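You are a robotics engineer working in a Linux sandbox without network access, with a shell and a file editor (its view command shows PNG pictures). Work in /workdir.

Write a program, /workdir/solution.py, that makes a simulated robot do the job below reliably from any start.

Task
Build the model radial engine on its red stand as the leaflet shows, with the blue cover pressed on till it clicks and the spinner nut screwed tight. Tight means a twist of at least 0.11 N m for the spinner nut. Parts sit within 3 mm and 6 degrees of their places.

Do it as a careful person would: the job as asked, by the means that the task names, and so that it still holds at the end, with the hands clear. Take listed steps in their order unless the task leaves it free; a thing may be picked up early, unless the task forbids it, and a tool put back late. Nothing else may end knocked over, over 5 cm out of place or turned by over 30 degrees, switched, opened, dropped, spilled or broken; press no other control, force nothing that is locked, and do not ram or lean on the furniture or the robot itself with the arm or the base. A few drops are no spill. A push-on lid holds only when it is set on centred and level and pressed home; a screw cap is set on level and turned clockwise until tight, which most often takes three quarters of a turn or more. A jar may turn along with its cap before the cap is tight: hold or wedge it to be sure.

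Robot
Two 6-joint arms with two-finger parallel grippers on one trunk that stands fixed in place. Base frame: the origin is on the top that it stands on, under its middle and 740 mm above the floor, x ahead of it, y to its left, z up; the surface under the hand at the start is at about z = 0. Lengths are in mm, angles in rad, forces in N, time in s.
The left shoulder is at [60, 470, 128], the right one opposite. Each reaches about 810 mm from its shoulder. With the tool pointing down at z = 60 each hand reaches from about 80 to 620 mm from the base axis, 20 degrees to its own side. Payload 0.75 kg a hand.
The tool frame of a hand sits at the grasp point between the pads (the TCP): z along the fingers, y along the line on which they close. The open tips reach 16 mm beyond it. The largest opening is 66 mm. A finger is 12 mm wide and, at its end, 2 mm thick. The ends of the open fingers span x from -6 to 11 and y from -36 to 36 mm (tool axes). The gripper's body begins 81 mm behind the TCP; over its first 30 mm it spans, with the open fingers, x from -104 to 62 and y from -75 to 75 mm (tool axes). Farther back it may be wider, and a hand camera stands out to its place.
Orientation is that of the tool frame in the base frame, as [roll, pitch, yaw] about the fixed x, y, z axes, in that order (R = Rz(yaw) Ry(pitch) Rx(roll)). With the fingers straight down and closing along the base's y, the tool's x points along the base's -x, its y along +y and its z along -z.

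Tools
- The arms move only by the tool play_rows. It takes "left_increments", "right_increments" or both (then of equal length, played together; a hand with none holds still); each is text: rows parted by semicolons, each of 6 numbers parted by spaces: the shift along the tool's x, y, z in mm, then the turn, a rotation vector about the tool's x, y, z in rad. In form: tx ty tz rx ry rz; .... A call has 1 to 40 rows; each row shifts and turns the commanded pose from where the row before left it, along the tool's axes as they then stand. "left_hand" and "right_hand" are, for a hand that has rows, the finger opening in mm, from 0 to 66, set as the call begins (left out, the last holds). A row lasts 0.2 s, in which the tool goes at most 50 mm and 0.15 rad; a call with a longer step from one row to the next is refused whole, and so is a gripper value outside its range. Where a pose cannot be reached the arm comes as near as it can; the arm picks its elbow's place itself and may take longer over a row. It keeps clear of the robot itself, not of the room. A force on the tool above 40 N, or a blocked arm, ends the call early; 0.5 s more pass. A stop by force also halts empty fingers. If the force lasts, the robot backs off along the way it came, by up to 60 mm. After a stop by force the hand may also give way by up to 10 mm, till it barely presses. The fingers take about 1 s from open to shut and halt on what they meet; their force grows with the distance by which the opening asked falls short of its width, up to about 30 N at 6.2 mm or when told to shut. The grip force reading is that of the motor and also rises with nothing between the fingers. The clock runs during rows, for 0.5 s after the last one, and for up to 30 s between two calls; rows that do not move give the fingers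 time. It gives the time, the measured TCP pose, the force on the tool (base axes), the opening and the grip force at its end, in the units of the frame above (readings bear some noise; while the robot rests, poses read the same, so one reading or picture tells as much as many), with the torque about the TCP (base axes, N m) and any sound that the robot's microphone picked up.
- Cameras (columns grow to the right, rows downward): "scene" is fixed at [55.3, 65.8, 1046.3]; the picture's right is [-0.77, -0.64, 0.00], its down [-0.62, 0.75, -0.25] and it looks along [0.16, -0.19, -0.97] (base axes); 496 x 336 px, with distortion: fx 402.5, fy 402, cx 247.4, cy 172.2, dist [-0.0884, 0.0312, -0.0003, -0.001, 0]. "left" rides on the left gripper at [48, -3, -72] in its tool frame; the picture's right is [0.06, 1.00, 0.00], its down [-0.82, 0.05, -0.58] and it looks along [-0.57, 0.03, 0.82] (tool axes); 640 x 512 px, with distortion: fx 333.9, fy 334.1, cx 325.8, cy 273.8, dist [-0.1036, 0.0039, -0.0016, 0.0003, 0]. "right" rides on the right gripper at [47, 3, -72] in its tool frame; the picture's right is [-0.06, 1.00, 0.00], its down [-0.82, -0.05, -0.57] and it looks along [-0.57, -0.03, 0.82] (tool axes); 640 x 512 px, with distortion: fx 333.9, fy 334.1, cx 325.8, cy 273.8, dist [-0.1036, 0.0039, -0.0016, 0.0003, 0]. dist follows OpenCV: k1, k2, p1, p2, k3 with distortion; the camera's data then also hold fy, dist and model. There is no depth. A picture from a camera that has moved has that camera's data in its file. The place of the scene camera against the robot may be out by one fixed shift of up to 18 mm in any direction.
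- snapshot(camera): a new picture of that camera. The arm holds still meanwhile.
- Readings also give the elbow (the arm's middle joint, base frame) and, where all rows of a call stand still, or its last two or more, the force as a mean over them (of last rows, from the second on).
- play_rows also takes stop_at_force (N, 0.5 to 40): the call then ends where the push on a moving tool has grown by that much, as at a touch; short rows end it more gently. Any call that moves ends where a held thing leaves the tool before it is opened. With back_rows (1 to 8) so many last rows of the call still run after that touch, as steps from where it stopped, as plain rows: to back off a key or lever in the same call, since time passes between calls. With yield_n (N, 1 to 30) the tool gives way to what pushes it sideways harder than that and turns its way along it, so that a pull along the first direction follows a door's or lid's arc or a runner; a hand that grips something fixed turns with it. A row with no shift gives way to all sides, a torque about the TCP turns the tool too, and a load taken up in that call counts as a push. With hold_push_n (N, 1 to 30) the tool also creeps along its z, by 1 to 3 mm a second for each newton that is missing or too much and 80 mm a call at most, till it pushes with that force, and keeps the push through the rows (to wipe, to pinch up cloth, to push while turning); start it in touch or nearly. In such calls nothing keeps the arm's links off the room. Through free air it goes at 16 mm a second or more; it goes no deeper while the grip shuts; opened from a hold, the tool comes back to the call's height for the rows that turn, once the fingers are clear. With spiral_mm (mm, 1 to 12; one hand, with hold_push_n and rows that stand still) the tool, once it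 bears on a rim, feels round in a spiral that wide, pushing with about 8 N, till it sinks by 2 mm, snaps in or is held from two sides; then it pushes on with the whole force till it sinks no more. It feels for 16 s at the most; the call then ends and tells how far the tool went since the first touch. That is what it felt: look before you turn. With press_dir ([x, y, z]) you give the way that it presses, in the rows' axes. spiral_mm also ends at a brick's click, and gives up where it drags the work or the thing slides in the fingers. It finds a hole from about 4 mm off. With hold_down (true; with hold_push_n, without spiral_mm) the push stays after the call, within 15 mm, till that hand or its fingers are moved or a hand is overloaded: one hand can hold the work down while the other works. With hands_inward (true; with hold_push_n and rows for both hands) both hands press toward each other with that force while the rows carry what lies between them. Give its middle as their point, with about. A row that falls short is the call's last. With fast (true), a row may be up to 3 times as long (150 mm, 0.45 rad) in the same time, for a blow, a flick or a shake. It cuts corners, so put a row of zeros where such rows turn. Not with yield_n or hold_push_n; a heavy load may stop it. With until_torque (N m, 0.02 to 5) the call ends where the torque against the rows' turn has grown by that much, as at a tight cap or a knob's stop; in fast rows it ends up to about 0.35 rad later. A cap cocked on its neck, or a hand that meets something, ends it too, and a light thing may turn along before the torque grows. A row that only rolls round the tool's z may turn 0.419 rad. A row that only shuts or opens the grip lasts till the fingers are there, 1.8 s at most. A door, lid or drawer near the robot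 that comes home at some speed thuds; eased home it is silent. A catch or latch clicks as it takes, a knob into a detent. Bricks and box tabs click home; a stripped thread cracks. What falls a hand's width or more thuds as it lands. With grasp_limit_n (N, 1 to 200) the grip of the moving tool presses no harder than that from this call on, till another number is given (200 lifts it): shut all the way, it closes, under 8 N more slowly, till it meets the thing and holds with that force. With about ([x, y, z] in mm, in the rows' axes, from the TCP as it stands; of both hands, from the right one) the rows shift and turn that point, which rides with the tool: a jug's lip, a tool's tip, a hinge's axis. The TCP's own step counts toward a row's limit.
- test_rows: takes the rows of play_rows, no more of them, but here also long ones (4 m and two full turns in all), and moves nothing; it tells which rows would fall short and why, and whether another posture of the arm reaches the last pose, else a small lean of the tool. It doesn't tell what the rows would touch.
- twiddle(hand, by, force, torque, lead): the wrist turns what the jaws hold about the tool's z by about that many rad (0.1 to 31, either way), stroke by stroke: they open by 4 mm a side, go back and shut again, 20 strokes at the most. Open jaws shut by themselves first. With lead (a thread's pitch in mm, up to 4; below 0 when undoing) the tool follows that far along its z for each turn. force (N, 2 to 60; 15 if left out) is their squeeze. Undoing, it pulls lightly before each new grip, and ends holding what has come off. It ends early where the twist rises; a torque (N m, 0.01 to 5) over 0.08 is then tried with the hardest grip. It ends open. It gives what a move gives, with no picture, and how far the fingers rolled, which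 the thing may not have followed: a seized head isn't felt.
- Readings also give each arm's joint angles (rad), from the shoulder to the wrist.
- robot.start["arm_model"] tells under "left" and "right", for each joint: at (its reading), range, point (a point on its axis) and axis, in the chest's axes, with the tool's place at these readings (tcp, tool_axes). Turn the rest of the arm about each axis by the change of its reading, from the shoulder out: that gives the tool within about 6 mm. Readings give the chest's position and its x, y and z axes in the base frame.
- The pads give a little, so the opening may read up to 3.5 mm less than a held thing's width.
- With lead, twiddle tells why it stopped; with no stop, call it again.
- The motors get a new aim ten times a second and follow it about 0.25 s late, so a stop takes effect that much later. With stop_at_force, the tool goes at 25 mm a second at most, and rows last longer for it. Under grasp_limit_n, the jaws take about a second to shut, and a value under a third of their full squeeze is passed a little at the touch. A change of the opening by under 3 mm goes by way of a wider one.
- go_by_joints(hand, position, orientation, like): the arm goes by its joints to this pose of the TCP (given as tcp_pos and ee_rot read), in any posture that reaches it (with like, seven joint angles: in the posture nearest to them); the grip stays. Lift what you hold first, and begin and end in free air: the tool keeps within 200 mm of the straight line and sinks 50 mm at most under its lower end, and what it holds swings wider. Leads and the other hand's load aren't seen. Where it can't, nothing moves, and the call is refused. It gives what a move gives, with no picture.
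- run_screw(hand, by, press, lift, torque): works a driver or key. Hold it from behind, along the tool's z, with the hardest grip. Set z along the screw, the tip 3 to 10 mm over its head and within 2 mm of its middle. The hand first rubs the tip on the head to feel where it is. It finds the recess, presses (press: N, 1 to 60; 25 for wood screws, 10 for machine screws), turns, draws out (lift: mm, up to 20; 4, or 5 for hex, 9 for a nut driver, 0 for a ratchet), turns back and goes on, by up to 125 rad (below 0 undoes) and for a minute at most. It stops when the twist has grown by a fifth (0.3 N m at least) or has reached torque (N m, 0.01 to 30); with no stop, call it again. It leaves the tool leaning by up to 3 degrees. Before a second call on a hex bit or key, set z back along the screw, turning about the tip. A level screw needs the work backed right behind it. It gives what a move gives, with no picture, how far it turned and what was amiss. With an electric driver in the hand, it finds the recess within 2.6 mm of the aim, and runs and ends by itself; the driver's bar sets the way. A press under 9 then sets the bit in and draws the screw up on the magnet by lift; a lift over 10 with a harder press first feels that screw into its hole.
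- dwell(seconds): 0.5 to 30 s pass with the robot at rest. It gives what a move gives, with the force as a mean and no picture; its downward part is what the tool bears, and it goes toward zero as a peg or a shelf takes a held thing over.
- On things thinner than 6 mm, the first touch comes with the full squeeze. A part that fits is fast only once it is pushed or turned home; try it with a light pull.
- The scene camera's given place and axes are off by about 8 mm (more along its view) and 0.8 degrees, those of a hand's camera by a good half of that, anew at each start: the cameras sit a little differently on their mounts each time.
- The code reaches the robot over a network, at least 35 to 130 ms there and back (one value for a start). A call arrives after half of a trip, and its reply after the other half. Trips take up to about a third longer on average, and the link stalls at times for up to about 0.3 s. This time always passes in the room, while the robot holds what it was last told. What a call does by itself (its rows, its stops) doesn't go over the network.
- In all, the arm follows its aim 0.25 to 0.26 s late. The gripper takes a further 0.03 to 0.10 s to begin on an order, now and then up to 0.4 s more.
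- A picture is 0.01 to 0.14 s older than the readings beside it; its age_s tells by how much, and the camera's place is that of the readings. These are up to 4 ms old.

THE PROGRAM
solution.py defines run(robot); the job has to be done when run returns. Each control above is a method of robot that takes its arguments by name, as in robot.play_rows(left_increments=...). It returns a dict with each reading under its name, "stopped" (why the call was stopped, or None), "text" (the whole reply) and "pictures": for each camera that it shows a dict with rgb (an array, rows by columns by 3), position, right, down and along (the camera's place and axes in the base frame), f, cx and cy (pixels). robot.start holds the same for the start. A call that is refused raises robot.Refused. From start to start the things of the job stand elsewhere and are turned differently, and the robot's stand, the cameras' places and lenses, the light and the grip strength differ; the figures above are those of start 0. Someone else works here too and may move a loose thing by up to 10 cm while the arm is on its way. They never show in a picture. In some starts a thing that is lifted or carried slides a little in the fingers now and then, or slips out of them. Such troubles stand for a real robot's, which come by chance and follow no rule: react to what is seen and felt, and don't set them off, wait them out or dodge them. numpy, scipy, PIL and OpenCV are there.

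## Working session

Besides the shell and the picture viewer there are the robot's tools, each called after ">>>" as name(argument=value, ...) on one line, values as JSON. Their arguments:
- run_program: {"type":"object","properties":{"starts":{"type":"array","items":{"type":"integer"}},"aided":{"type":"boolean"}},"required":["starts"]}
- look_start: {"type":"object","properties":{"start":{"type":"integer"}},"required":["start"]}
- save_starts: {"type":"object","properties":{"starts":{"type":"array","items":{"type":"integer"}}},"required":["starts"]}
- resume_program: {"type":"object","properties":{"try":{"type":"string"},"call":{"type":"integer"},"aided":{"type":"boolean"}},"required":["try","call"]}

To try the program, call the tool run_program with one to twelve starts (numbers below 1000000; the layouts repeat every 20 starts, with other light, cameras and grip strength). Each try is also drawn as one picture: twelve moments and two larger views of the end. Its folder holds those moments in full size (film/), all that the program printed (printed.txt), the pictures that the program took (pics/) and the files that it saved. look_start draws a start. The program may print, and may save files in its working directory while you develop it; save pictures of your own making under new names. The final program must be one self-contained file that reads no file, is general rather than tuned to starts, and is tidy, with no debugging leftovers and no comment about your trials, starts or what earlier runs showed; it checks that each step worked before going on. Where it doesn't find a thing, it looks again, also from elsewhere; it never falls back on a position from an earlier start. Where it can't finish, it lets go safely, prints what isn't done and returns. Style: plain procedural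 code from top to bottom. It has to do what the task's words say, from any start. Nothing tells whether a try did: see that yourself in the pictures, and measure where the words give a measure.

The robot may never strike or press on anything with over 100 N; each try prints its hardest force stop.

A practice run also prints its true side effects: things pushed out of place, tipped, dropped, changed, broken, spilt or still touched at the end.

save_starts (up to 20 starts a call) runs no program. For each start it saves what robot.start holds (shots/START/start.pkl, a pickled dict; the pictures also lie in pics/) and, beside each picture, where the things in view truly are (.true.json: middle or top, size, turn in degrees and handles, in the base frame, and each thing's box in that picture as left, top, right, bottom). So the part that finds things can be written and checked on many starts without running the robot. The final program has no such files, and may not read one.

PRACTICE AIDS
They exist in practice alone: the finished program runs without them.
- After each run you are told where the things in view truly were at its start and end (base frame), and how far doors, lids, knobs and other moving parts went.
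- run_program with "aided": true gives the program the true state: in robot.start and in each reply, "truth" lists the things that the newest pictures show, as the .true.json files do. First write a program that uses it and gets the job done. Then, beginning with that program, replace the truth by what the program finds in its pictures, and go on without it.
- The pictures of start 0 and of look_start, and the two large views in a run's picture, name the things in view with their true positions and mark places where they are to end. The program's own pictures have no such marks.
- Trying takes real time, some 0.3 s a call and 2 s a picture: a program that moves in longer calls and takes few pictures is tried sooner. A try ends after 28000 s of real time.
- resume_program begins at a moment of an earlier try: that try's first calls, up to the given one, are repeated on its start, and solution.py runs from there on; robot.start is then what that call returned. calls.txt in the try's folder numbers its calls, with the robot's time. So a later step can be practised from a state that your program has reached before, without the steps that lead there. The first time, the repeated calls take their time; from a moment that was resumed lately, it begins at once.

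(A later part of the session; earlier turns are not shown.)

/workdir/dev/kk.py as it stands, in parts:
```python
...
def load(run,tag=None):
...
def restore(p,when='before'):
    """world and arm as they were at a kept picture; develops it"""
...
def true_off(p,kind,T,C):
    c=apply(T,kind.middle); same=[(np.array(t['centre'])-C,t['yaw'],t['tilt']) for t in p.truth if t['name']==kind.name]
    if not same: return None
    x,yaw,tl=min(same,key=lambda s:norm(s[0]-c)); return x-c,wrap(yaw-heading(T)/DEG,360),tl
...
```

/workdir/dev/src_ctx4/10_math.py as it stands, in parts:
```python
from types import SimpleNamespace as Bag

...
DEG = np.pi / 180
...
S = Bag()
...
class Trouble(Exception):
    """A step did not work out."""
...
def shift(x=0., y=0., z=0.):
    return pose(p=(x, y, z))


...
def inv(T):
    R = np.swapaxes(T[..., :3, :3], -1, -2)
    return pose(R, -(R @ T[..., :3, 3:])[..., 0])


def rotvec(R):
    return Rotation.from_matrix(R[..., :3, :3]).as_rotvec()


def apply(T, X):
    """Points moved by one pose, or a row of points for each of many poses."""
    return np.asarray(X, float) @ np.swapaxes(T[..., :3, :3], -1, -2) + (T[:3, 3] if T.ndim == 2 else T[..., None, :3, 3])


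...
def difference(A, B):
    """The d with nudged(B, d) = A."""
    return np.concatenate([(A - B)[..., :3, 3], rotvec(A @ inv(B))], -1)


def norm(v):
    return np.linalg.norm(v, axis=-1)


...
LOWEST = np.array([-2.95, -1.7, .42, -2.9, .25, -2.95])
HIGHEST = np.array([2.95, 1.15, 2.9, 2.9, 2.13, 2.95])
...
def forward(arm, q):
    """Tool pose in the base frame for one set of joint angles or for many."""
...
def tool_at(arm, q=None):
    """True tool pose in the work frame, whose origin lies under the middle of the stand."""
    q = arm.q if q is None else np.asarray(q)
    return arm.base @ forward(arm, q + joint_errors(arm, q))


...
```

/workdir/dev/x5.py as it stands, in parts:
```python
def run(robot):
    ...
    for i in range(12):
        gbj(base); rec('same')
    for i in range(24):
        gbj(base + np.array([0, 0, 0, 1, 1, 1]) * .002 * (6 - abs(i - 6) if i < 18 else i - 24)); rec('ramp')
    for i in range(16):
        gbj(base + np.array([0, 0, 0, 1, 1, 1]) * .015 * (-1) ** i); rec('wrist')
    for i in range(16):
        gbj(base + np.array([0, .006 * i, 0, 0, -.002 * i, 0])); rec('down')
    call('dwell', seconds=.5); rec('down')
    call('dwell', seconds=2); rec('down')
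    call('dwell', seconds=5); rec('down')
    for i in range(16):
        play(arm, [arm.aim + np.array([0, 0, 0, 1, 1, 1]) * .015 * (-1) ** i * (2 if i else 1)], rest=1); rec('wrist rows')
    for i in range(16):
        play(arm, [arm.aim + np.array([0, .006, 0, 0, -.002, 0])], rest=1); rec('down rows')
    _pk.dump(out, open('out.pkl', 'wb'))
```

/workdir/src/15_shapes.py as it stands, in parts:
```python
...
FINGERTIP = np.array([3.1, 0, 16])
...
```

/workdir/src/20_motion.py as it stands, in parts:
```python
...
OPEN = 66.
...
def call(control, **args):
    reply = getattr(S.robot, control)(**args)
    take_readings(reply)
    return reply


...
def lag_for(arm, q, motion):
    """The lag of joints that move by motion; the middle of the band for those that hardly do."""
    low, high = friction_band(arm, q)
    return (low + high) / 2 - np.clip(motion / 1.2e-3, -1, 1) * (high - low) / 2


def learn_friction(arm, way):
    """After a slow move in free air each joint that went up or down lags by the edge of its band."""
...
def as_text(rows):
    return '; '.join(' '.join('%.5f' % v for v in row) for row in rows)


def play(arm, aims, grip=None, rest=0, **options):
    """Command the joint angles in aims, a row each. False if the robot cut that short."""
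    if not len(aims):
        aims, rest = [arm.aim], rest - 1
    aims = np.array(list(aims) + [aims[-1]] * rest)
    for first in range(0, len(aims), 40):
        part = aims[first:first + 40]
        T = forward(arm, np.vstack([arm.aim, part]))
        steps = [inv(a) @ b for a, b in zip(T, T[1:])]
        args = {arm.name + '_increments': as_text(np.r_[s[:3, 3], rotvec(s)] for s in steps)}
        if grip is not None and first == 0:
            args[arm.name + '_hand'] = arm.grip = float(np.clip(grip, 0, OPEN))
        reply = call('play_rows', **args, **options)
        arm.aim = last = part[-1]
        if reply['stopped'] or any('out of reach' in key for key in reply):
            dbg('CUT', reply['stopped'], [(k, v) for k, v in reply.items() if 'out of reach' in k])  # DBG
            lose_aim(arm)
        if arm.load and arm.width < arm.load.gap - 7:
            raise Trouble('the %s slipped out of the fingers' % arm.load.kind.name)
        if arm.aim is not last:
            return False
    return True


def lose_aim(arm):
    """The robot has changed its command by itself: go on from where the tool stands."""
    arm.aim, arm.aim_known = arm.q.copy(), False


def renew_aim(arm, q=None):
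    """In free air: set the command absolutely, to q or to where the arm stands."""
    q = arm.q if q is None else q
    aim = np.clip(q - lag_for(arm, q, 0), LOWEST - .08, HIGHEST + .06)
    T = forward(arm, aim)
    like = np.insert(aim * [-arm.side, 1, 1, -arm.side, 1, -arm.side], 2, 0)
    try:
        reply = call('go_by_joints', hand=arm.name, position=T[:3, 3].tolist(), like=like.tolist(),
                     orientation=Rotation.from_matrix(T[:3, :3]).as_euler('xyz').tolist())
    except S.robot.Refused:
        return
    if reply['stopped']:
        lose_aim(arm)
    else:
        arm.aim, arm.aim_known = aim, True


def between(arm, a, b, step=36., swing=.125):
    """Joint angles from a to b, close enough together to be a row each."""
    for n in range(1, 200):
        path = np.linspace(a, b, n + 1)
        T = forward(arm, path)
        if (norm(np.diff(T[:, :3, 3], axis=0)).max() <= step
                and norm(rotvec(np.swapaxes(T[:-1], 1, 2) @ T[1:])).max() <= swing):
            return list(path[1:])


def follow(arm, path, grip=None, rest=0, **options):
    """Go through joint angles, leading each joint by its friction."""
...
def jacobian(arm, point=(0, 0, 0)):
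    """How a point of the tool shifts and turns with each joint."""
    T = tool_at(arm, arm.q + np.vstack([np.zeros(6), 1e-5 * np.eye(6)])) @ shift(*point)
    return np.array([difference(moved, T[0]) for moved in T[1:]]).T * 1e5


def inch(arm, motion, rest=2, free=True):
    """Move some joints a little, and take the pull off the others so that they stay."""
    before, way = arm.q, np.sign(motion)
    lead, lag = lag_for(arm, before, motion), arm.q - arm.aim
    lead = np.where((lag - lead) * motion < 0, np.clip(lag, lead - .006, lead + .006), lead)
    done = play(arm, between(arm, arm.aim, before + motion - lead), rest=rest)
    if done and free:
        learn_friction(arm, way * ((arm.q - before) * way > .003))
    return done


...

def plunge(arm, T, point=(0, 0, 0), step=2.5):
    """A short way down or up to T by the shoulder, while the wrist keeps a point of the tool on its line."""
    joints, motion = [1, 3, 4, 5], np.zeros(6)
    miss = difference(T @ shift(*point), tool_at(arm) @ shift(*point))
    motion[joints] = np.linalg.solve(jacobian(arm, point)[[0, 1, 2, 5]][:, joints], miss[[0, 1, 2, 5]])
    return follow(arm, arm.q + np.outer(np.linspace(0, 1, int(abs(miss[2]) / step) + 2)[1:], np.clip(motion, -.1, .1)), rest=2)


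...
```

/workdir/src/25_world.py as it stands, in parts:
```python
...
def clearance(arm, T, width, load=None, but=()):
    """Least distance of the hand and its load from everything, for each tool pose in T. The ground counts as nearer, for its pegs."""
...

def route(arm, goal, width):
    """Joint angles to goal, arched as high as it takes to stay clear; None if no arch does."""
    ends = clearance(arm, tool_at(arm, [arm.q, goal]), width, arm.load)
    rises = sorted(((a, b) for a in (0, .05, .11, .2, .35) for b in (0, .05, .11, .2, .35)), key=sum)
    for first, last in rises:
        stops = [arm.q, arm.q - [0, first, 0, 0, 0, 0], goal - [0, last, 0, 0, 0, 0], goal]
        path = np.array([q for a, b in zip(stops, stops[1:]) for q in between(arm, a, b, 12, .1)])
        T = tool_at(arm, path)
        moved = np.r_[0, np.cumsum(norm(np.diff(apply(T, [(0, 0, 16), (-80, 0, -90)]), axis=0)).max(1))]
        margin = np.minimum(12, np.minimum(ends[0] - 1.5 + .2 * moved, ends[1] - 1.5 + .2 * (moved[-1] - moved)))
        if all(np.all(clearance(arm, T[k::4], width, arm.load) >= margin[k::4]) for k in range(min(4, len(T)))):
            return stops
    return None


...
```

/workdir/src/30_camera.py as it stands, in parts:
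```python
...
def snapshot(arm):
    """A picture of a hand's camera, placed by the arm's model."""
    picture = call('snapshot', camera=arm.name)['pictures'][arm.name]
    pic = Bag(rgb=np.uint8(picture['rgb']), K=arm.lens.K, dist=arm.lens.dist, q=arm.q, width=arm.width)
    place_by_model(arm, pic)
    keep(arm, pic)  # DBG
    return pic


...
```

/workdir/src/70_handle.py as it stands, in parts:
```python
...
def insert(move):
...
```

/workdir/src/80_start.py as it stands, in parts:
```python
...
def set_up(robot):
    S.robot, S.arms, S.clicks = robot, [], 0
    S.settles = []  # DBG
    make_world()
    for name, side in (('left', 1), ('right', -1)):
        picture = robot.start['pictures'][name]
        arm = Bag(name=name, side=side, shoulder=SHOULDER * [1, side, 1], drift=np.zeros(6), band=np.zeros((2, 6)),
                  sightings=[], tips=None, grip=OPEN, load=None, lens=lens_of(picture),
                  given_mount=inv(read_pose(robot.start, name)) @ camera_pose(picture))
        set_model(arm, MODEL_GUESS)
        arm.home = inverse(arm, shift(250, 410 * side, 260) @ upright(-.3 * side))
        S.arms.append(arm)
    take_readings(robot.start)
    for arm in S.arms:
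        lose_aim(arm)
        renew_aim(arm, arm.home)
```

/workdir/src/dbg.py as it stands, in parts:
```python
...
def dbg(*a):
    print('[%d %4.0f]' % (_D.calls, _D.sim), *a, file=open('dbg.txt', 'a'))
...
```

View /workdir/v/a.png

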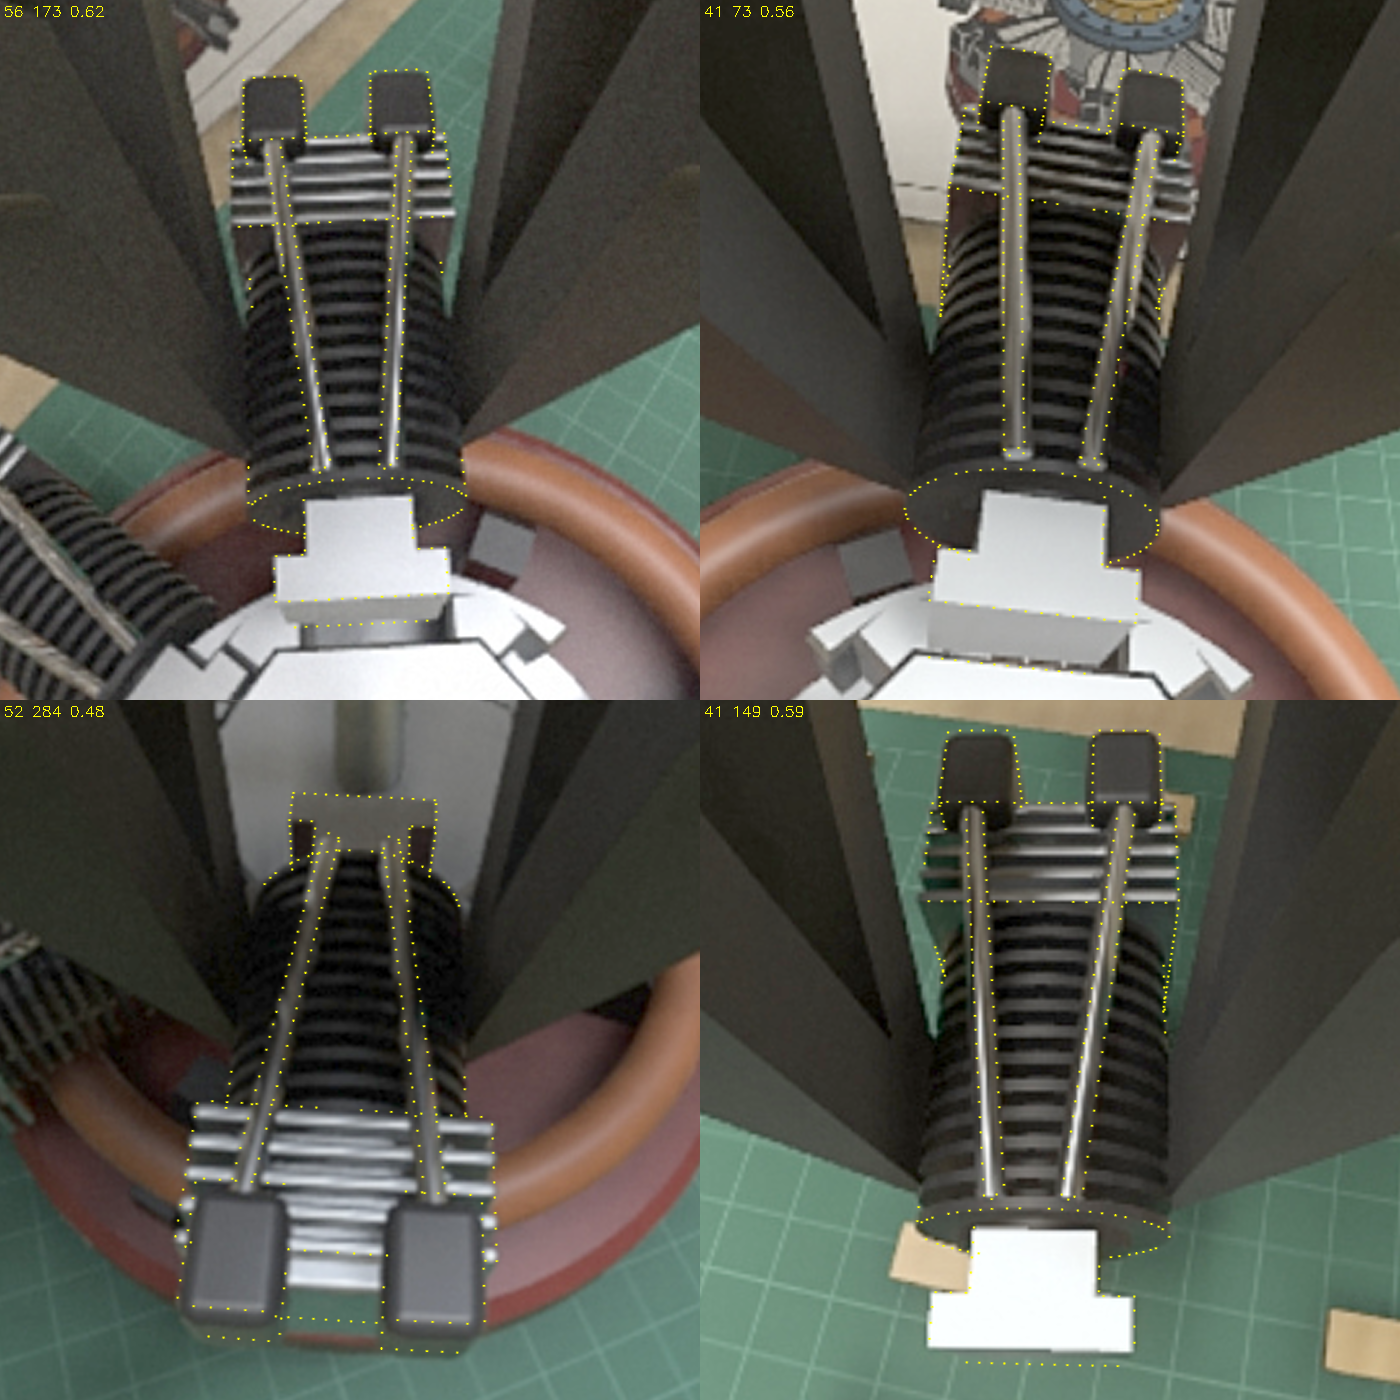

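```bash
cd /workdir
sed -n '/^def run/,$p' runs/012_start16/solution.py | tail -75 | cut -c1-220; cat runs/012_start16/dbg.txt | cut -c1-200 | tail -62
```

```text
def run(robot):
    S.robot, S.arms, S.clicks, S.settles = robot, [], 0, []
    log, aims = _pk.load(open('/workdir/runs/007_start16/log.pkl', 'rb'))
    k = _pk.load(open('/workdir/runs/007_start16/k/0372.pkl', 'rb'))
    R = Bag(name='right', side=-1, shoulder=np.array([60., -470, 128.]), drift=np.zeros(6), band=np.zeros((2, 6)), sightings=[], grip=0, load=None)
    R.zero, R.flex, R.stand, R.mount = np.array([1.6, -.03, .01, -4.86, -.26, -1.81]) * DEG, .015, k['stand'], k['mount']
    R.base = shift(*-R.stand)
    S.arms.append(R); R.aim = aims[372][1]; R.q = k['q']
    try:
        spin(R, 2.7 - R.aim[5]); turned = 1.75; tight = False
        for stroke in range(9):
            bear_down(R, 0, rest=1); set_grip(R, 36, 2); spin(R, -2.7 - R.aim[5], loud=False)
            T = shift(-.5, .5, 147.5 - turned / 6.28) @ upright(heading(tool_at(R)) + np.pi); settle(R, T, .7, 1, tries=3)
            set_grip(R, 0, 4, grasp_limit_n=6 if turned < 30 else 200); say(R, 'shut')
            if turned < 30: spin(R, 5.4); turned += 5.4; continue
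            bear_down(R, 8); say(R, 'pressed')
            while R.aim[5] < 2.6 and not tight:
                lag = spin(R, .3 if turned < 36.5 else .08) and R.aim[5] - R.q[5]; turned += .3 if turned < 36.5 else .08
                tight = lag > .014
            if tight: break
        for i in range(25):
            spin(R, .012)
        call('dwell', seconds=2); say(R)
    finally:
        flush_pics()
[56  627]  q6 -0.583 [ -0.44   1.1  135.28] w 24.8 24.4 Fz 4.8 Tz 0.11 lag -7.1 0.9 wood z113 y-90 hub  z123 y-83 spin z140 y49 cran z73 y-90 373 -51
[57  628]  q6 -0.281 [ -0.24   0.9  135.11] w 24.8 23.8 Fz 2.8 Tz 0.02 lag -7.9 2.3 wood z113 y-90 hub  z123 y-83 spin z140 y31 cran z73 y-90 373 -51
[58  629]  q6 -0.205 [ -0.14   0.79 135.08] w 24.8 24.3 Fz 1.2 Tz 0.02 lag -7.9 -1.5 wood z113 y-90 hub  z123 y-83 spin z140 y27 cran z73 y-90 373 -51
[59  630]  q6 -0.121 [ -0.15   0.79 134.96] w 24.8 23.8 Fz 1.7 Tz 0.04 lag -6.7 2.4 wood z113 y-90 hub  z123 y-83 spin z140 y22 cran z73 y-90 373 -51
[60  632]  q6 -0.043 [ -0.05   0.69 134.97] w 24.8 24.6 Fz 10.8 Tz 0.08 lag -7.4 0.4 wood z113 y-90 hub  z123 y-83 spin z140 y17 cran z73 y-90 372 -51
[61  633]  q6 0.041 [ -0.04   0.7  134.89] w 24.8 24.7 Fz 14.5 Tz 0.12 lag -5.4 4.5 wood z113 y-90 hub  z123 y-83 spin z140 y13 cran z73 y-90 372 -51
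[62  634]  q6 0.114 [  0.06   0.59 134.88] w 24.8 24.2 Fz 10.9 Tz 0.08 lag -5.7 -1.8 wood z113 y-90 hub  z123 y-83 spin z140 y8 cran z73 y-90 372 -51
[63  635]  q6 0.198 [  0.06   0.49 134.77] w 24.8 23.4 Fz 13.6 Tz 0.08 lag -7.0 1.7 wood z113 y-90 hub  z123 y-83 spin z140 y4 cran z73 y-90 372 -51
[64  636]  q6 0.278 [  0.06   0.39 134.7 ] w 24.8 24.2 Fz 12.4 Tz 0.13 lag -7.4 1.3 wood z113 y-90 hub  z123 y-83 spin z140 y-1 cran z73 y-90 372 -51
[65  637]  q6 0.358 [ -0.13   0.29 134.8 ] w 24.8 23.9 Fz 10.7 Tz 0.07 lag -8.5 1.7 wood z113 y-90 hub  z123 y-83 spin z140 y-5 cran z73 y-90 372 -51
[66  638]  q6 0.438 [ -0.13   0.18 134.78] w 24.8 23.9 Fz 5.2 Tz -0.01 lag -7.4 1.5 wood z113 y-90 hub  z123 y-83 spin z140 y-10 cran z73 y-90 372 -51
[67  640]  q6 0.517 [ -0.03   0.19 134.69] w 24.8 23.9 Fz 12.2 Tz 0.06 lag -7.6 0.5 wood z113 y-90 hub  z123 y-83 spin z140 y-15 cran z73 y-90 372 -51
[68  641]  q6 0.595 [ -0.04   0.08 134.67] w 24.8 24.5 Fz 6.6 Tz 0.03 lag -8.3 -1.0 wood z113 y-90 hub  z123 y-83 spin z140 y-19 cran z73 y-90 372 -51
[69  642]  q6 0.676 [ -0.03  -0.02 134.69] w 24.8 24.4 Fz 6.6 Tz 0.02 lag -7.4 -0.6 wood z113 y-90 hub  z123 y-83 spin z140 y-24 cran z73 y-90 372 -51
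[70  643]  q6 0.756 [ -0.03  -0.12 134.69] w 24.8 24.0 Fz 8.8 Tz 0.04 lag -7.8 -0.7 wood z113 y-90 hub  z123 y-83 spin z139 y-28 cran z73 y-90 372 -51
[71  644]  q6 0.835 [ -0.03  -0.12 134.68] w 24.8 23.8 Fz 6.0 Tz 0.12 lag -6.4 -0.8 wood z113 y-90 hub  z123 y-83 spin z139 y-33 cran z73 y-90 372 -51
[72  646]  q6 0.913 [ -0.03  -0.22 134.58] w 24.8 24.3 Fz 7.0 Tz 0.08 lag -7.3 -2.9 wood z113 y-90 hub  z123 y-83 spin z139 y-37 cran z73 y-90 372 -51
[73  647]  q6 0.997 [ -0.03  -0.33 134.67] w 24.8 23.6 Fz 6.9 Tz 0.05 lag -6.5 0.8 wood z113 y-90 hub  z123 y-83 spin z139 y-42 cran z73 y-90 372 -51
[74  648]  q6 1.076 [ -0.02  -0.42 134.68] w 24.8 24.4 Fz 7.5 Tz 0.03 lag -6.3 -0.1 wood z113 y-90 hub  z123 y-83 spin z139 y-47 cran z73 y-90 372 -51
[75  649]  q6 1.153 [ -0.03  -0.43 134.67] w 24.8 24.1 Fz 5.1 Tz 0.0 lag -6.0 -3.6 wood z113 y-90 hub  z123 y-83 spin z139 y-51 cran z73 y-90 372 -51
[76  650]  q6 1.242 [ -0.12  -0.53 134.66] w 24.8 23.9 Fz 8.9 Tz 0.06 lag -5.8 5.3 wood z113 y-90 hub  z123 y-83 spin z139 y-56 cran z73 y-90 372 -51
[77  651]  q6 1.313 [ -0.12  -0.63 134.58] w 24.8 23.7 Fz 7.8 Tz 0.0 lag -6.4 -3.7 wood z113 y-90 hub  z123 y-83 spin z139 y-60 cran z73 y-90 372 -51
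[78  652]  q6 1.399 [ -0.11  -0.73 134.59] w 24.8 24.1 Fz 8.0 Tz 0.04 lag -6.0 2.3 wood z113 y-90 hub  z123 y-83 spin z139 y-65 cran z73 y-90 372 -51
[79  654]  q6 1.475 [ -0.21  -0.73 134.6 ] w 24.8 23.6 Fz 6.6 Tz 0.04 lag -6.4 -1.7 wood z113 y-90 hub  z123 y-83 spin z139 y-69 cran z73 y-90 372 -51
[80  655]  q6 1.553 [ -0.21  -0.83 134.59] w 24.8 23.0 Fz 5.7 Tz 0.11 lag -5.4 -3.1 wood z113 y-90 hub  z123 y-83 spin z139 y-74 cran z73 y-90 372 -51
[81  656]  q6 1.633 [ -0.41  -1.04 134.28] w 24.8 24.2 Fz 0.8 Tz 0.1 lag -7.2 -3.8 wood z113 y-91 hub  z123 y-84 spin z139 y-78 cran z73 y-90 372 -51
[82  657]  q6 1.712 [ -0.5   -1.04 134.28] w 24.8 24.2 Fz 1.5 Tz 0.1 lag -6.0 -4.5 wood z113 y-94 hub  z123 y-87 spin z139 y-83 cran z73 y-90 372 -51
[83  658]  q6 1.789 [ -0.61  -0.94 133.98] w 25.1 24.0 Fz 15.9 Tz 0.21 lag -5.1 -7.4 wood z113 y-96 hub  z123 y-89 spin z139 y-86 cran z73 y-90 372 -51
[84  660]  q6 1.868 [ -0.71  -0.84 133.86] w 25.1 24.0 Fz 15.3 Tz 0.25 lag -5.5 -7.9 wood z113 y-99 hub  z123 y-92 spin z139 y-89 cran z73 y-90 372 -51
[85  661]  q6 1.949 [ -0.81  -0.43 133.88] w 25.1 23.6 Fz 0.5 Tz 0.24 lag -4.0 -7.7 wood z113 y-102 hub  z123 y-95 spin z139 y-92 cran z73 y-90 372 -51
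[86  662]  q6 2.024 [ -0.81  -0.33 133.86] w 25.1 24.3 Fz 13.6 Tz 0.31 lag -2.3 -11.8 wood z113 y-105 hub  z123 y-99 spin z139 y-96 cran z73 y-90 372 -51
[87  663]  q6 2.106 [ -1.21   0.08 133.78] w 25.1 23.7 Fz 11.9 Tz 0.24 lag -5.6 -9.9 wood z113 y-106 hub  z123 y-100 spin z139 y-97 cran z73 y-90 372 -51
[88  664]  q6 2.187 [ -1.43   0.68 133.66] w 25.1 23.7 Fz 4.3 Tz 0.22 lag -5.1 -9.5 wood z113 y-107 hub  z123 y-100 spin z139 y-97 cran z73 y-90 372 -51
[89  665]  q6 2.274 [ -1.22   0.69 133.68] w 24.8 24.2 Fz 5.2 Tz 0.13 lag -5.2 -2.2 wood z113 y-108 hub  z123 y-100 spin z139 y-97 cran z73 y-90 372 -51
[90  667]  q6 2.346 [ -1.12   0.69 133.69] w 24.8 24.1 Fz 4.0 Tz 0.21 lag -5.1 -10.1 wood z113 y-108 hub  z123 y-101 spin z139 y-97 cran z73 y-90 372 -51
[91  668]  q6 2.422 [ -1.13   0.78 133.67] w 24.6 23.9 Fz 5.9 Tz 0.22 lag -5.1 -14.5 wood z113 y-109 hub  z123 y-101 spin z139 y-97 cran z73 y-90 372 -52
[92  669]  q6 2.432 [ -1.14   0.78 133.64] w 24.6 24.3 Fz 13.8 Tz 0.25 lag -4.6 -16.2 wood z113 y-109 hub  z123 y-101 spin z139 y-97 cran z73 y-90 372 -52
[93  670]  q6 2.446 [ -1.13   0.78 133.65] w 24.6 23.8 Fz 8.6 Tz 0.26 lag -3.5 -13.9 wood z113 y-109 hub  z123 y-101 spin z139 y-97 cran z73 y-90 372 -52
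[94  671]  q6 2.460 [ -1.14   0.88 133.65] w 24.6 24.3 Fz 13.7 Tz 0.25 lag -4.1 -11.9 wood z113 y-110 hub  z123 y-102 spin z139 y-97 cran z73 y-90 372 -52
[95  672]  q6 2.473 [ -1.14   0.98 133.65] w 24.6 23.7 Fz 12.7 Tz 0.23 lag -3.8 -11.5 wood z113 y-110 hub  z123 y-102 spin z139 y-97 cran z73 y-90 372 -52
[96  674]  q6 2.485 [ -1.14   1.09 133.56] w 24.6 24.4 Fz 12.4 Tz 0.25 lag -3.5 -11.1 wood z113 y-110 hub  z123 y-102 spin z139 y-97 cran z73 y-90 372 -52
[97  675]  q6 2.501 [ -1.14   0.98 133.64] w 24.6 24.0 Fz 0.7 Tz 0.16 lag -3.1 -7.6 wood z113 y-110 hub  z123 y-102 spin z139 y-97 cran z73 y-90 372 -52
[98  676]  q6 2.512 [ -1.14   1.09 133.56] w 24.6 24.2 Fz 17.5 Tz 0.2 lag -4.0 -8.3 wood z113 y-111 hub  z123 y-102 spin z139 y-97 cran z73 y-90 372 -52
[99  677]  q6 2.522 [ -1.14   1.09 133.56] w 24.6 24.1 Fz 2.8 Tz 0.16 lag -4.6 -10.4 wood z113 y-111 hub  z123 y-103 spin z139 y-97 cran z73 y-90 372 -52
[100  678]  q6 2.540 [ -1.14   0.99 133.56] w 24.6 24.3 Fz 4.8 Tz 0.15 lag -4.2 -4.3 wood z113 y-112 hub  z123 y-103 spin z139 y-97 cran z73 y-90 372 -52
[101  679]  q6 2.551 [ -1.13   1.1  133.59] w 24.6 23.9 Fz 17.5 Tz 0.16 lag -5.5 -5.7 wood z113 y-112 hub  z123 y-104 spin z139 y-97 cran z73 y-90 372 -52
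[102  681]  q6 2.557 [ -1.14   0.99 133.56] w 24.6 24.4 Fz 3.3 Tz 0.14 lag -5.3 -11.5 wood z113 y-113 hub  z123 y-104 spin z139 y-97 cran z73 y-90 372 -52
[103  682]  q6 2.582 [ -1.03   0.79 133.58] w 24.8 24.0 Fz 4.7 Tz 0.11 lag -5.8 1.6 wood z113 y-114 hub  z123 y-104 spin z139 y-97 cran z73 y-90 372 -52
[104  683]  q6 2.585 [ -1.03   0.79 133.58] w 24.8 23.9 Fz 8.4 Tz 0.13 lag -6.0 -7.5 wood z113 y-115 hub  z123 y-105 spin z139 y-97 cran z73 y-90 372 -52
[105  684]  q6 2.601 [ -1.03   0.58 133.55] w 24.8 23.9 Fz -0.1 Tz 0.06 lag -1.9 -3.6 wood z113 y-115 hub  z123 y-105 spin z139 y-97 cran z73 y-90 372 -52
[106  685]  q6 2.613 [ -1.03   0.58 133.57] w 24.8 24.1 Fz 8.1 Tz 0.19 lag -1.1 -3.1 wood z113 y-116 hub  z123 y-106 spin z139 y-97 cran z73 y-90 372 -52
[107  686]  q6 2.620 [ -1.03   0.58 133.57] w 24.8 23.6 Fz 12.9 Tz 0.18 lag -1.6 -8.2 wood z113 y-116 hub  z123 y-106 spin z139 y-97 cran z73 y-90 372 -52
[108  688]  q6 2.634 [ -1.03   0.58 133.57] w 24.8 24.1 Fz 11.8 Tz 0.21 lag -2.5 -6.3 wood z113 y-117 hub  z123 y-106 spin z139 y-97 cran z73 y-90 372 -52
[109  689]  q6 2.643 [ -1.02   0.59 133.58] w 24.8 24.3 Fz 12.1 Tz 0.18 lag -1.4 -9.8 wood z113 y-117 hub  z123 y-107 spin z139 y-97 cran z73 y-90 372 -52
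[110  690]  q6 2.657 [ -0.93   0.69 133.57] w 24.8 24.0 Fz 12.7 Tz 0.22 lag -2.5 -7.2 wood z113 y-118 hub  z123 y-107 spin z139 y-97 cran z73 y-90 372 -52
[111  691]  q6 2.667 [ -1.03   0.69 133.57] w 24.8 23.7 Fz 11.3 Tz 0.21 lag -3.5 -9.2 wood z113 y-118 hub  z123 y-107 spin z139 y-97 cran z73 y-90 372 -52
[112  692]  q6 2.680 [ -0.94   0.68 133.54] w 24.8 24.3 Fz 13.7 Tz 0.23 lag -2.4 -7.8 wood z113 y-118 hub  z123 y-108 spin z139 y-97 cran z73 y-90 372 -52
[113  694]  q6 2.687 [ -0.92   0.69 133.59] w 24.8 24.1 Fz 11.1 Tz 0.25 lag -1.9 -13.6 wood z113 y-119 hub  z123 y-108 spin z139 y-97 cran z73 y-90 372 -52
[114  695]  q6 2.700 [ -0.93   0.79 133.48] w 24.8 23.7 Fz 13.5 Tz 0.3 lag -3.3 -11.9 wood z113 y-119 hub  z123 y-108 spin z139 y-97 cran z73 y-90 372 -52
[115  696]  q6 2.709 [ -0.93   0.89 133.48] w 24.8 23.4 Fz 13.8 Tz 0.34 lag -3.5 -14.9 wood z113 y-119 hub  z123 y-108 spin z139 y-97 cran z73 y-90 372 -52
[116  697]  q6 2.719 [ -0.94   0.88 133.45] w 24.8 23.8 Fz 13.0 Tz 0.29 lag -3.4 -17.6 wood z113 y-120 hub  z123 y-109 spin z139 y-97 cran z73 y-90 372 -52
[117  700]  q6 2.719 [ -0.94   0.88 133.55] w 24.8 23.8 Fz 11.1 Tz 0.3 lag -3.4 -17.6 wood z113 y-120 hub  z123 y-109 spin z139 y-97 cran z73 y-90 372 -52
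```

```bash
cd /workdir; cp -r src dev/src_ctx5; python3 - <<'E'
p='src/20_motion.py'
s=open(p).read()
a=s.index('def play(arm'); b=s.index('def between(')
s=s[:a]+'''def went_through(arm, reply, aim):
    """Note the command that a move has left. False if the robot cut the move short."""
    cut = reply['stopped'] or any('out of reach' in key for key in reply)
    arm.aim = arm.q.copy() if cut else aim
    arm.aim_known = arm.aim_known and not cut
    if arm.load and arm.width < arm.load.gap - 7:
        raise Trouble('the %s slipped out of the fingers' % arm.load.kind.name)
    return not cut


def play(arm, aims, grip=None, rest=0, **options):
    """Command the joint angles in aims, a row each."""
    if not len(aims):
        aims, rest = [arm.aim], rest - 1
    aims = np.array(list(aims) + [aims[-1]] * rest)
    for first in range(0, len(aims), 40):
        part = aims[first:first + 40]
        T = forward(arm, np.vstack([arm.aim, part]))
        steps = [inv(a) @ b for a, b in zip(T, T[1:])]
        args = {arm.name + '_increments': as_text(np.r_[s[:3, 3], rotvec(s)] for s in steps)}
        if grip is not None and first == 0:
            args[arm.name + '_hand'] = arm.grip = float(np.clip(grip, 0, OPEN))
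        if not went_through(arm, call('play_rows', **args, **options), part[-1]):
            return False
    return True


def steer(arm, aim):
    """In free air: command joint angles absolutely, which is more exact than rows are."""
    aim = np.clip(aim, LOWEST - .08, HIGHEST + .06)
    T = forward(arm, aim)
    like = np.insert(aim * [-arm.side, 1, 1, -arm.side, 1, -arm.side], 2, 0)
    try:
        reply = call('go_by_joints', hand=arm.name, position=T[:3, 3].tolist(), like=like.tolist(),
                     orientation=Rotation.from_matrix(T[:3, :3]).as_euler('xyz').tolist())
    except S.robot.Refused as refusal:
        dbg('REFUSED', refusal)  # DBG
        return play(arm, between(arm, arm.aim, aim), rest=1)
    arm.aim_known = True
    return went_through(arm, reply, aim)


'''+s[b:]
s=s.replace("    except S.robot.Refused as refusal:\n        dbg('REFUSED', refusal)  # DBG\n","    except S.robot.Refused:\n        dbg('REFUSED', __import__('sys').exc_info()[1])  # DBG\n")
a=s.index('def inch(')
s=s[:a]+'''def inch(arm, motion):
    """In free air: move some joints a little, and take the pull off the others so that they stay."""
    before, way = arm.q, np.sign(motion)
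    lead, lag = lag_for(arm, before, way), arm.q - arm.aim
    lead = np.where((lag - lead) * way < 0, np.clip(lag, lead - .006, lead + .006), lead)
    done = steer(arm, before + motion - lead)
    if done:
        learn_friction(arm, way * ((arm.q - before) * way > .003))
    return done


def relax(arm):
    """Take the pull off all joints."""
    play(arm, between(arm, arm.aim, arm.q - lag_for(arm, arm.q, 0)), rest=1)


def settle(arm, T, across, along, angle, point=FINGERTIP, tries=4):
    """Bring a point of the tool to where T puts it, with as few of the large joints as will do."""
    scale = np.r_[1, 1, .5, 25, 25, 25]
    for _ in range(tries):
        miss = difference(T @ shift(*point), tool_at(arm) @ shift(*point))
        if norm(miss[:2]) < across and abs(miss[2]) < along and norm(miss[3:]) < angle:
            return
        J = jacobian(arm, point)
        miss[2] *= abs(miss[2]) > .8 * along
        for joints in ([3, 4, 5], [1, 3, 4, 5], [0, 1, 3, 4, 5], [1, 2, 3, 4, 5], range(6)):
            motion = np.zeros(6)
            motion[joints] = np.linalg.lstsq((J * scale[:, None])[:, joints], miss * scale, rcond=None)[0]
            left = miss - J @ motion
            if norm(left[:2]) < .6 * across and abs(left[2]) < .6 * along and norm(left[3:]) < .8 * angle:
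                break
        if not inch(arm, np.clip(motion, -.12, .12) * (np.abs(motion) > .0012)):
            return
    dbg('   unsettled', difference(T @ shift(*point), tool_at(arm) @ shift(*point)) / [1, 1, 1, DEG, DEG, DEG])  # DBG


def line_up(arm, point, target, across):
    """Turn the wrist till the shoulder alone would swing a point of the tool through target.
    The wrist's joints move in small jerks, so each is tried until it lands well and then left alone."""
    for attempt in range(14):
        J = jacobian(arm, point)[:3, [1, 3, 4]]
        wrist = np.linalg.solve(J, target - apply(tool_at(arm), point))[1:]
        off = np.abs(wrist) * norm(J[:2, 1:].T) > across * (1 + attempt / 14)
        if not off.any() and attempt:
            break
        inch(arm, np.r_[0, 0, 0, np.clip(wrist, -.04, .04) * off, 0])
    dbg('   lined up', attempt, wrist * norm(J[:2, 1:].T))  # DBG


def swing(arm, point, depth):
    """Lower a point of the tool, or raise it, by the shoulder alone; the other joints stay stuck."""
    path = arm.q + np.outer(np.linspace(0, 1, int(abs(depth) / 2.5) + 2)[1:], [0, -depth / jacobian(arm, point)[2, 1], 0, 0, 0, 0])
    return follow(arm, path, rest=2)


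'''+s[s.index('def plunge('):]
open(p,'w').write(s)

p='src/25_world.py'
s=open(p).read()
a=s.index('def route(')
s=s[:a]+'''def free_way(arm, a, b, width, care):
    """Whether the hand stays clear between two postures; near them it may be as close to things as it is there."""
    T = tool_at(arm, [a] + between(arm, a, b, 12, .1))
    ends = clearance(arm, T[[0, -1]], width, arm.load)
    moved = np.r_[0, np.cumsum(norm(np.diff(apply(T, [(0, 0, 16), (-80, 0, -90)]), axis=0)).max(1))]
    margin = np.minimum(12 * care, np.minimum(ends[0] + .2 * care * moved, ends[1] + .2 * care * (moved[-1] - moved)) - 1.5)
    return all(np.all(clearance(arm, T[k::4], width, arm.load) >= margin[k::4]) for k in range(min(4, len(T))))


def outlets(arm, q, width, care):
    """A posture, and the roomy ones that it leads to by raising the arm, drawing it in or swinging it aside."""
    steps = np.array([(0, -.05, 0), (0, -.11, 0), (0, -.2, 0), (0, -.35, 0), (0, -.25, .2), (0, -.5, .35), (0, -.75, .5),
                      (0, -.1, -.25), (.15, -.15, 0), (-.15, -.15, 0)])
    return [q] + [p for p in q + np.c_[steps, 0 * steps] if np.all(p[1:3] > LOWEST[1:3]) and p[2] < HIGHEST[2]
                  and clearance(arm, tool_at(arm, p), width, arm.load) > 10 * care and free_way(arm, q, p, width, care)]


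def route(arm, goal, width):
    """Postures on a free way to goal; None if there is none."""
    if free_way(arm, arm.q, goal, width, 1):
        return [arm.q, goal]
    for care in (1, .4):
        ways = [[arm.q, a, b, goal] for b, a in product(outlets(arm, goal, width, care), outlets(arm, arm.q, width, care))]
        for way in sorted(ways, key=lambda way: norm(np.diff(way, axis=0)[:, :3]).sum()):
            if free_way(arm, way[1], way[2], width, care):
                return way
    return None


def travel(arm, goal, grip=None):
    """Go through free air to the joint angles of goal."""
    for _ in range(3):
        if not arm.aim_known:
            inch(arm, np.zeros(6))
        stops = route(arm, goal, arm.width if grip is None else max(grip, arm.width))
        if stops is None:
            raise Trouble('no free way for the %s hand' % arm.name)
        pace = (22., .1) if arm.load else (36., .125)
        path = [q for a, b in zip(stops, stops[1:]) if np.any(a != b) for q in between(arm, a, b, *pace)]
        if follow(arm, path or [goal], grip, 1):
            return
    raise Trouble('the %s arm was stopped on its way' % arm.name)
'''
open(p,'w').write(s)

p='src/10_math.py'
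s=open(p).read()
s=s.replace("from types import","from itertools import product\nfrom types import")
open(p,'w').write(s)

p='src/30_camera.py'
s=open(p).read()
s=s.replace("""    picture = call('snapshot'""","""    call('dwell', seconds=.5)
    picture = call('snapshot'""")
open(p,'w').write(s)

p='src/80_start.py'
s=open(p).read()
s=s.replace("""        lose_aim(arm)
        renew_aim(arm, arm.home)
""","""        arm.aim = arm.q
        steer(arm, arm.home)
""").replace("sightings=[], tips=None,","sightings=[], tips=None, aim_known=False,").replace("    S.settles = []  # DBG\n","")
open(p,'w').write(s)
E
grep -n "lose_aim\|renew_aim\|inch(" src/*.py
```

```text
src/20_motion.py:137:def inch(arm, motion):
src/20_motion.py:168:        if not inch(arm, np.clip(motion, -.12, .12) * (np.abs(motion) > .0012)):
src/20_motion.py:182:        inch(arm, np.r_[0, 0, 0, np.clip(wrist, -.04, .04) * off, 0])
src/25_world.py:94:            inch(arm, np.zeros(6))
src/70_handle.py:77:    inch(arm, np.zeros(6), 1, free=False)
```

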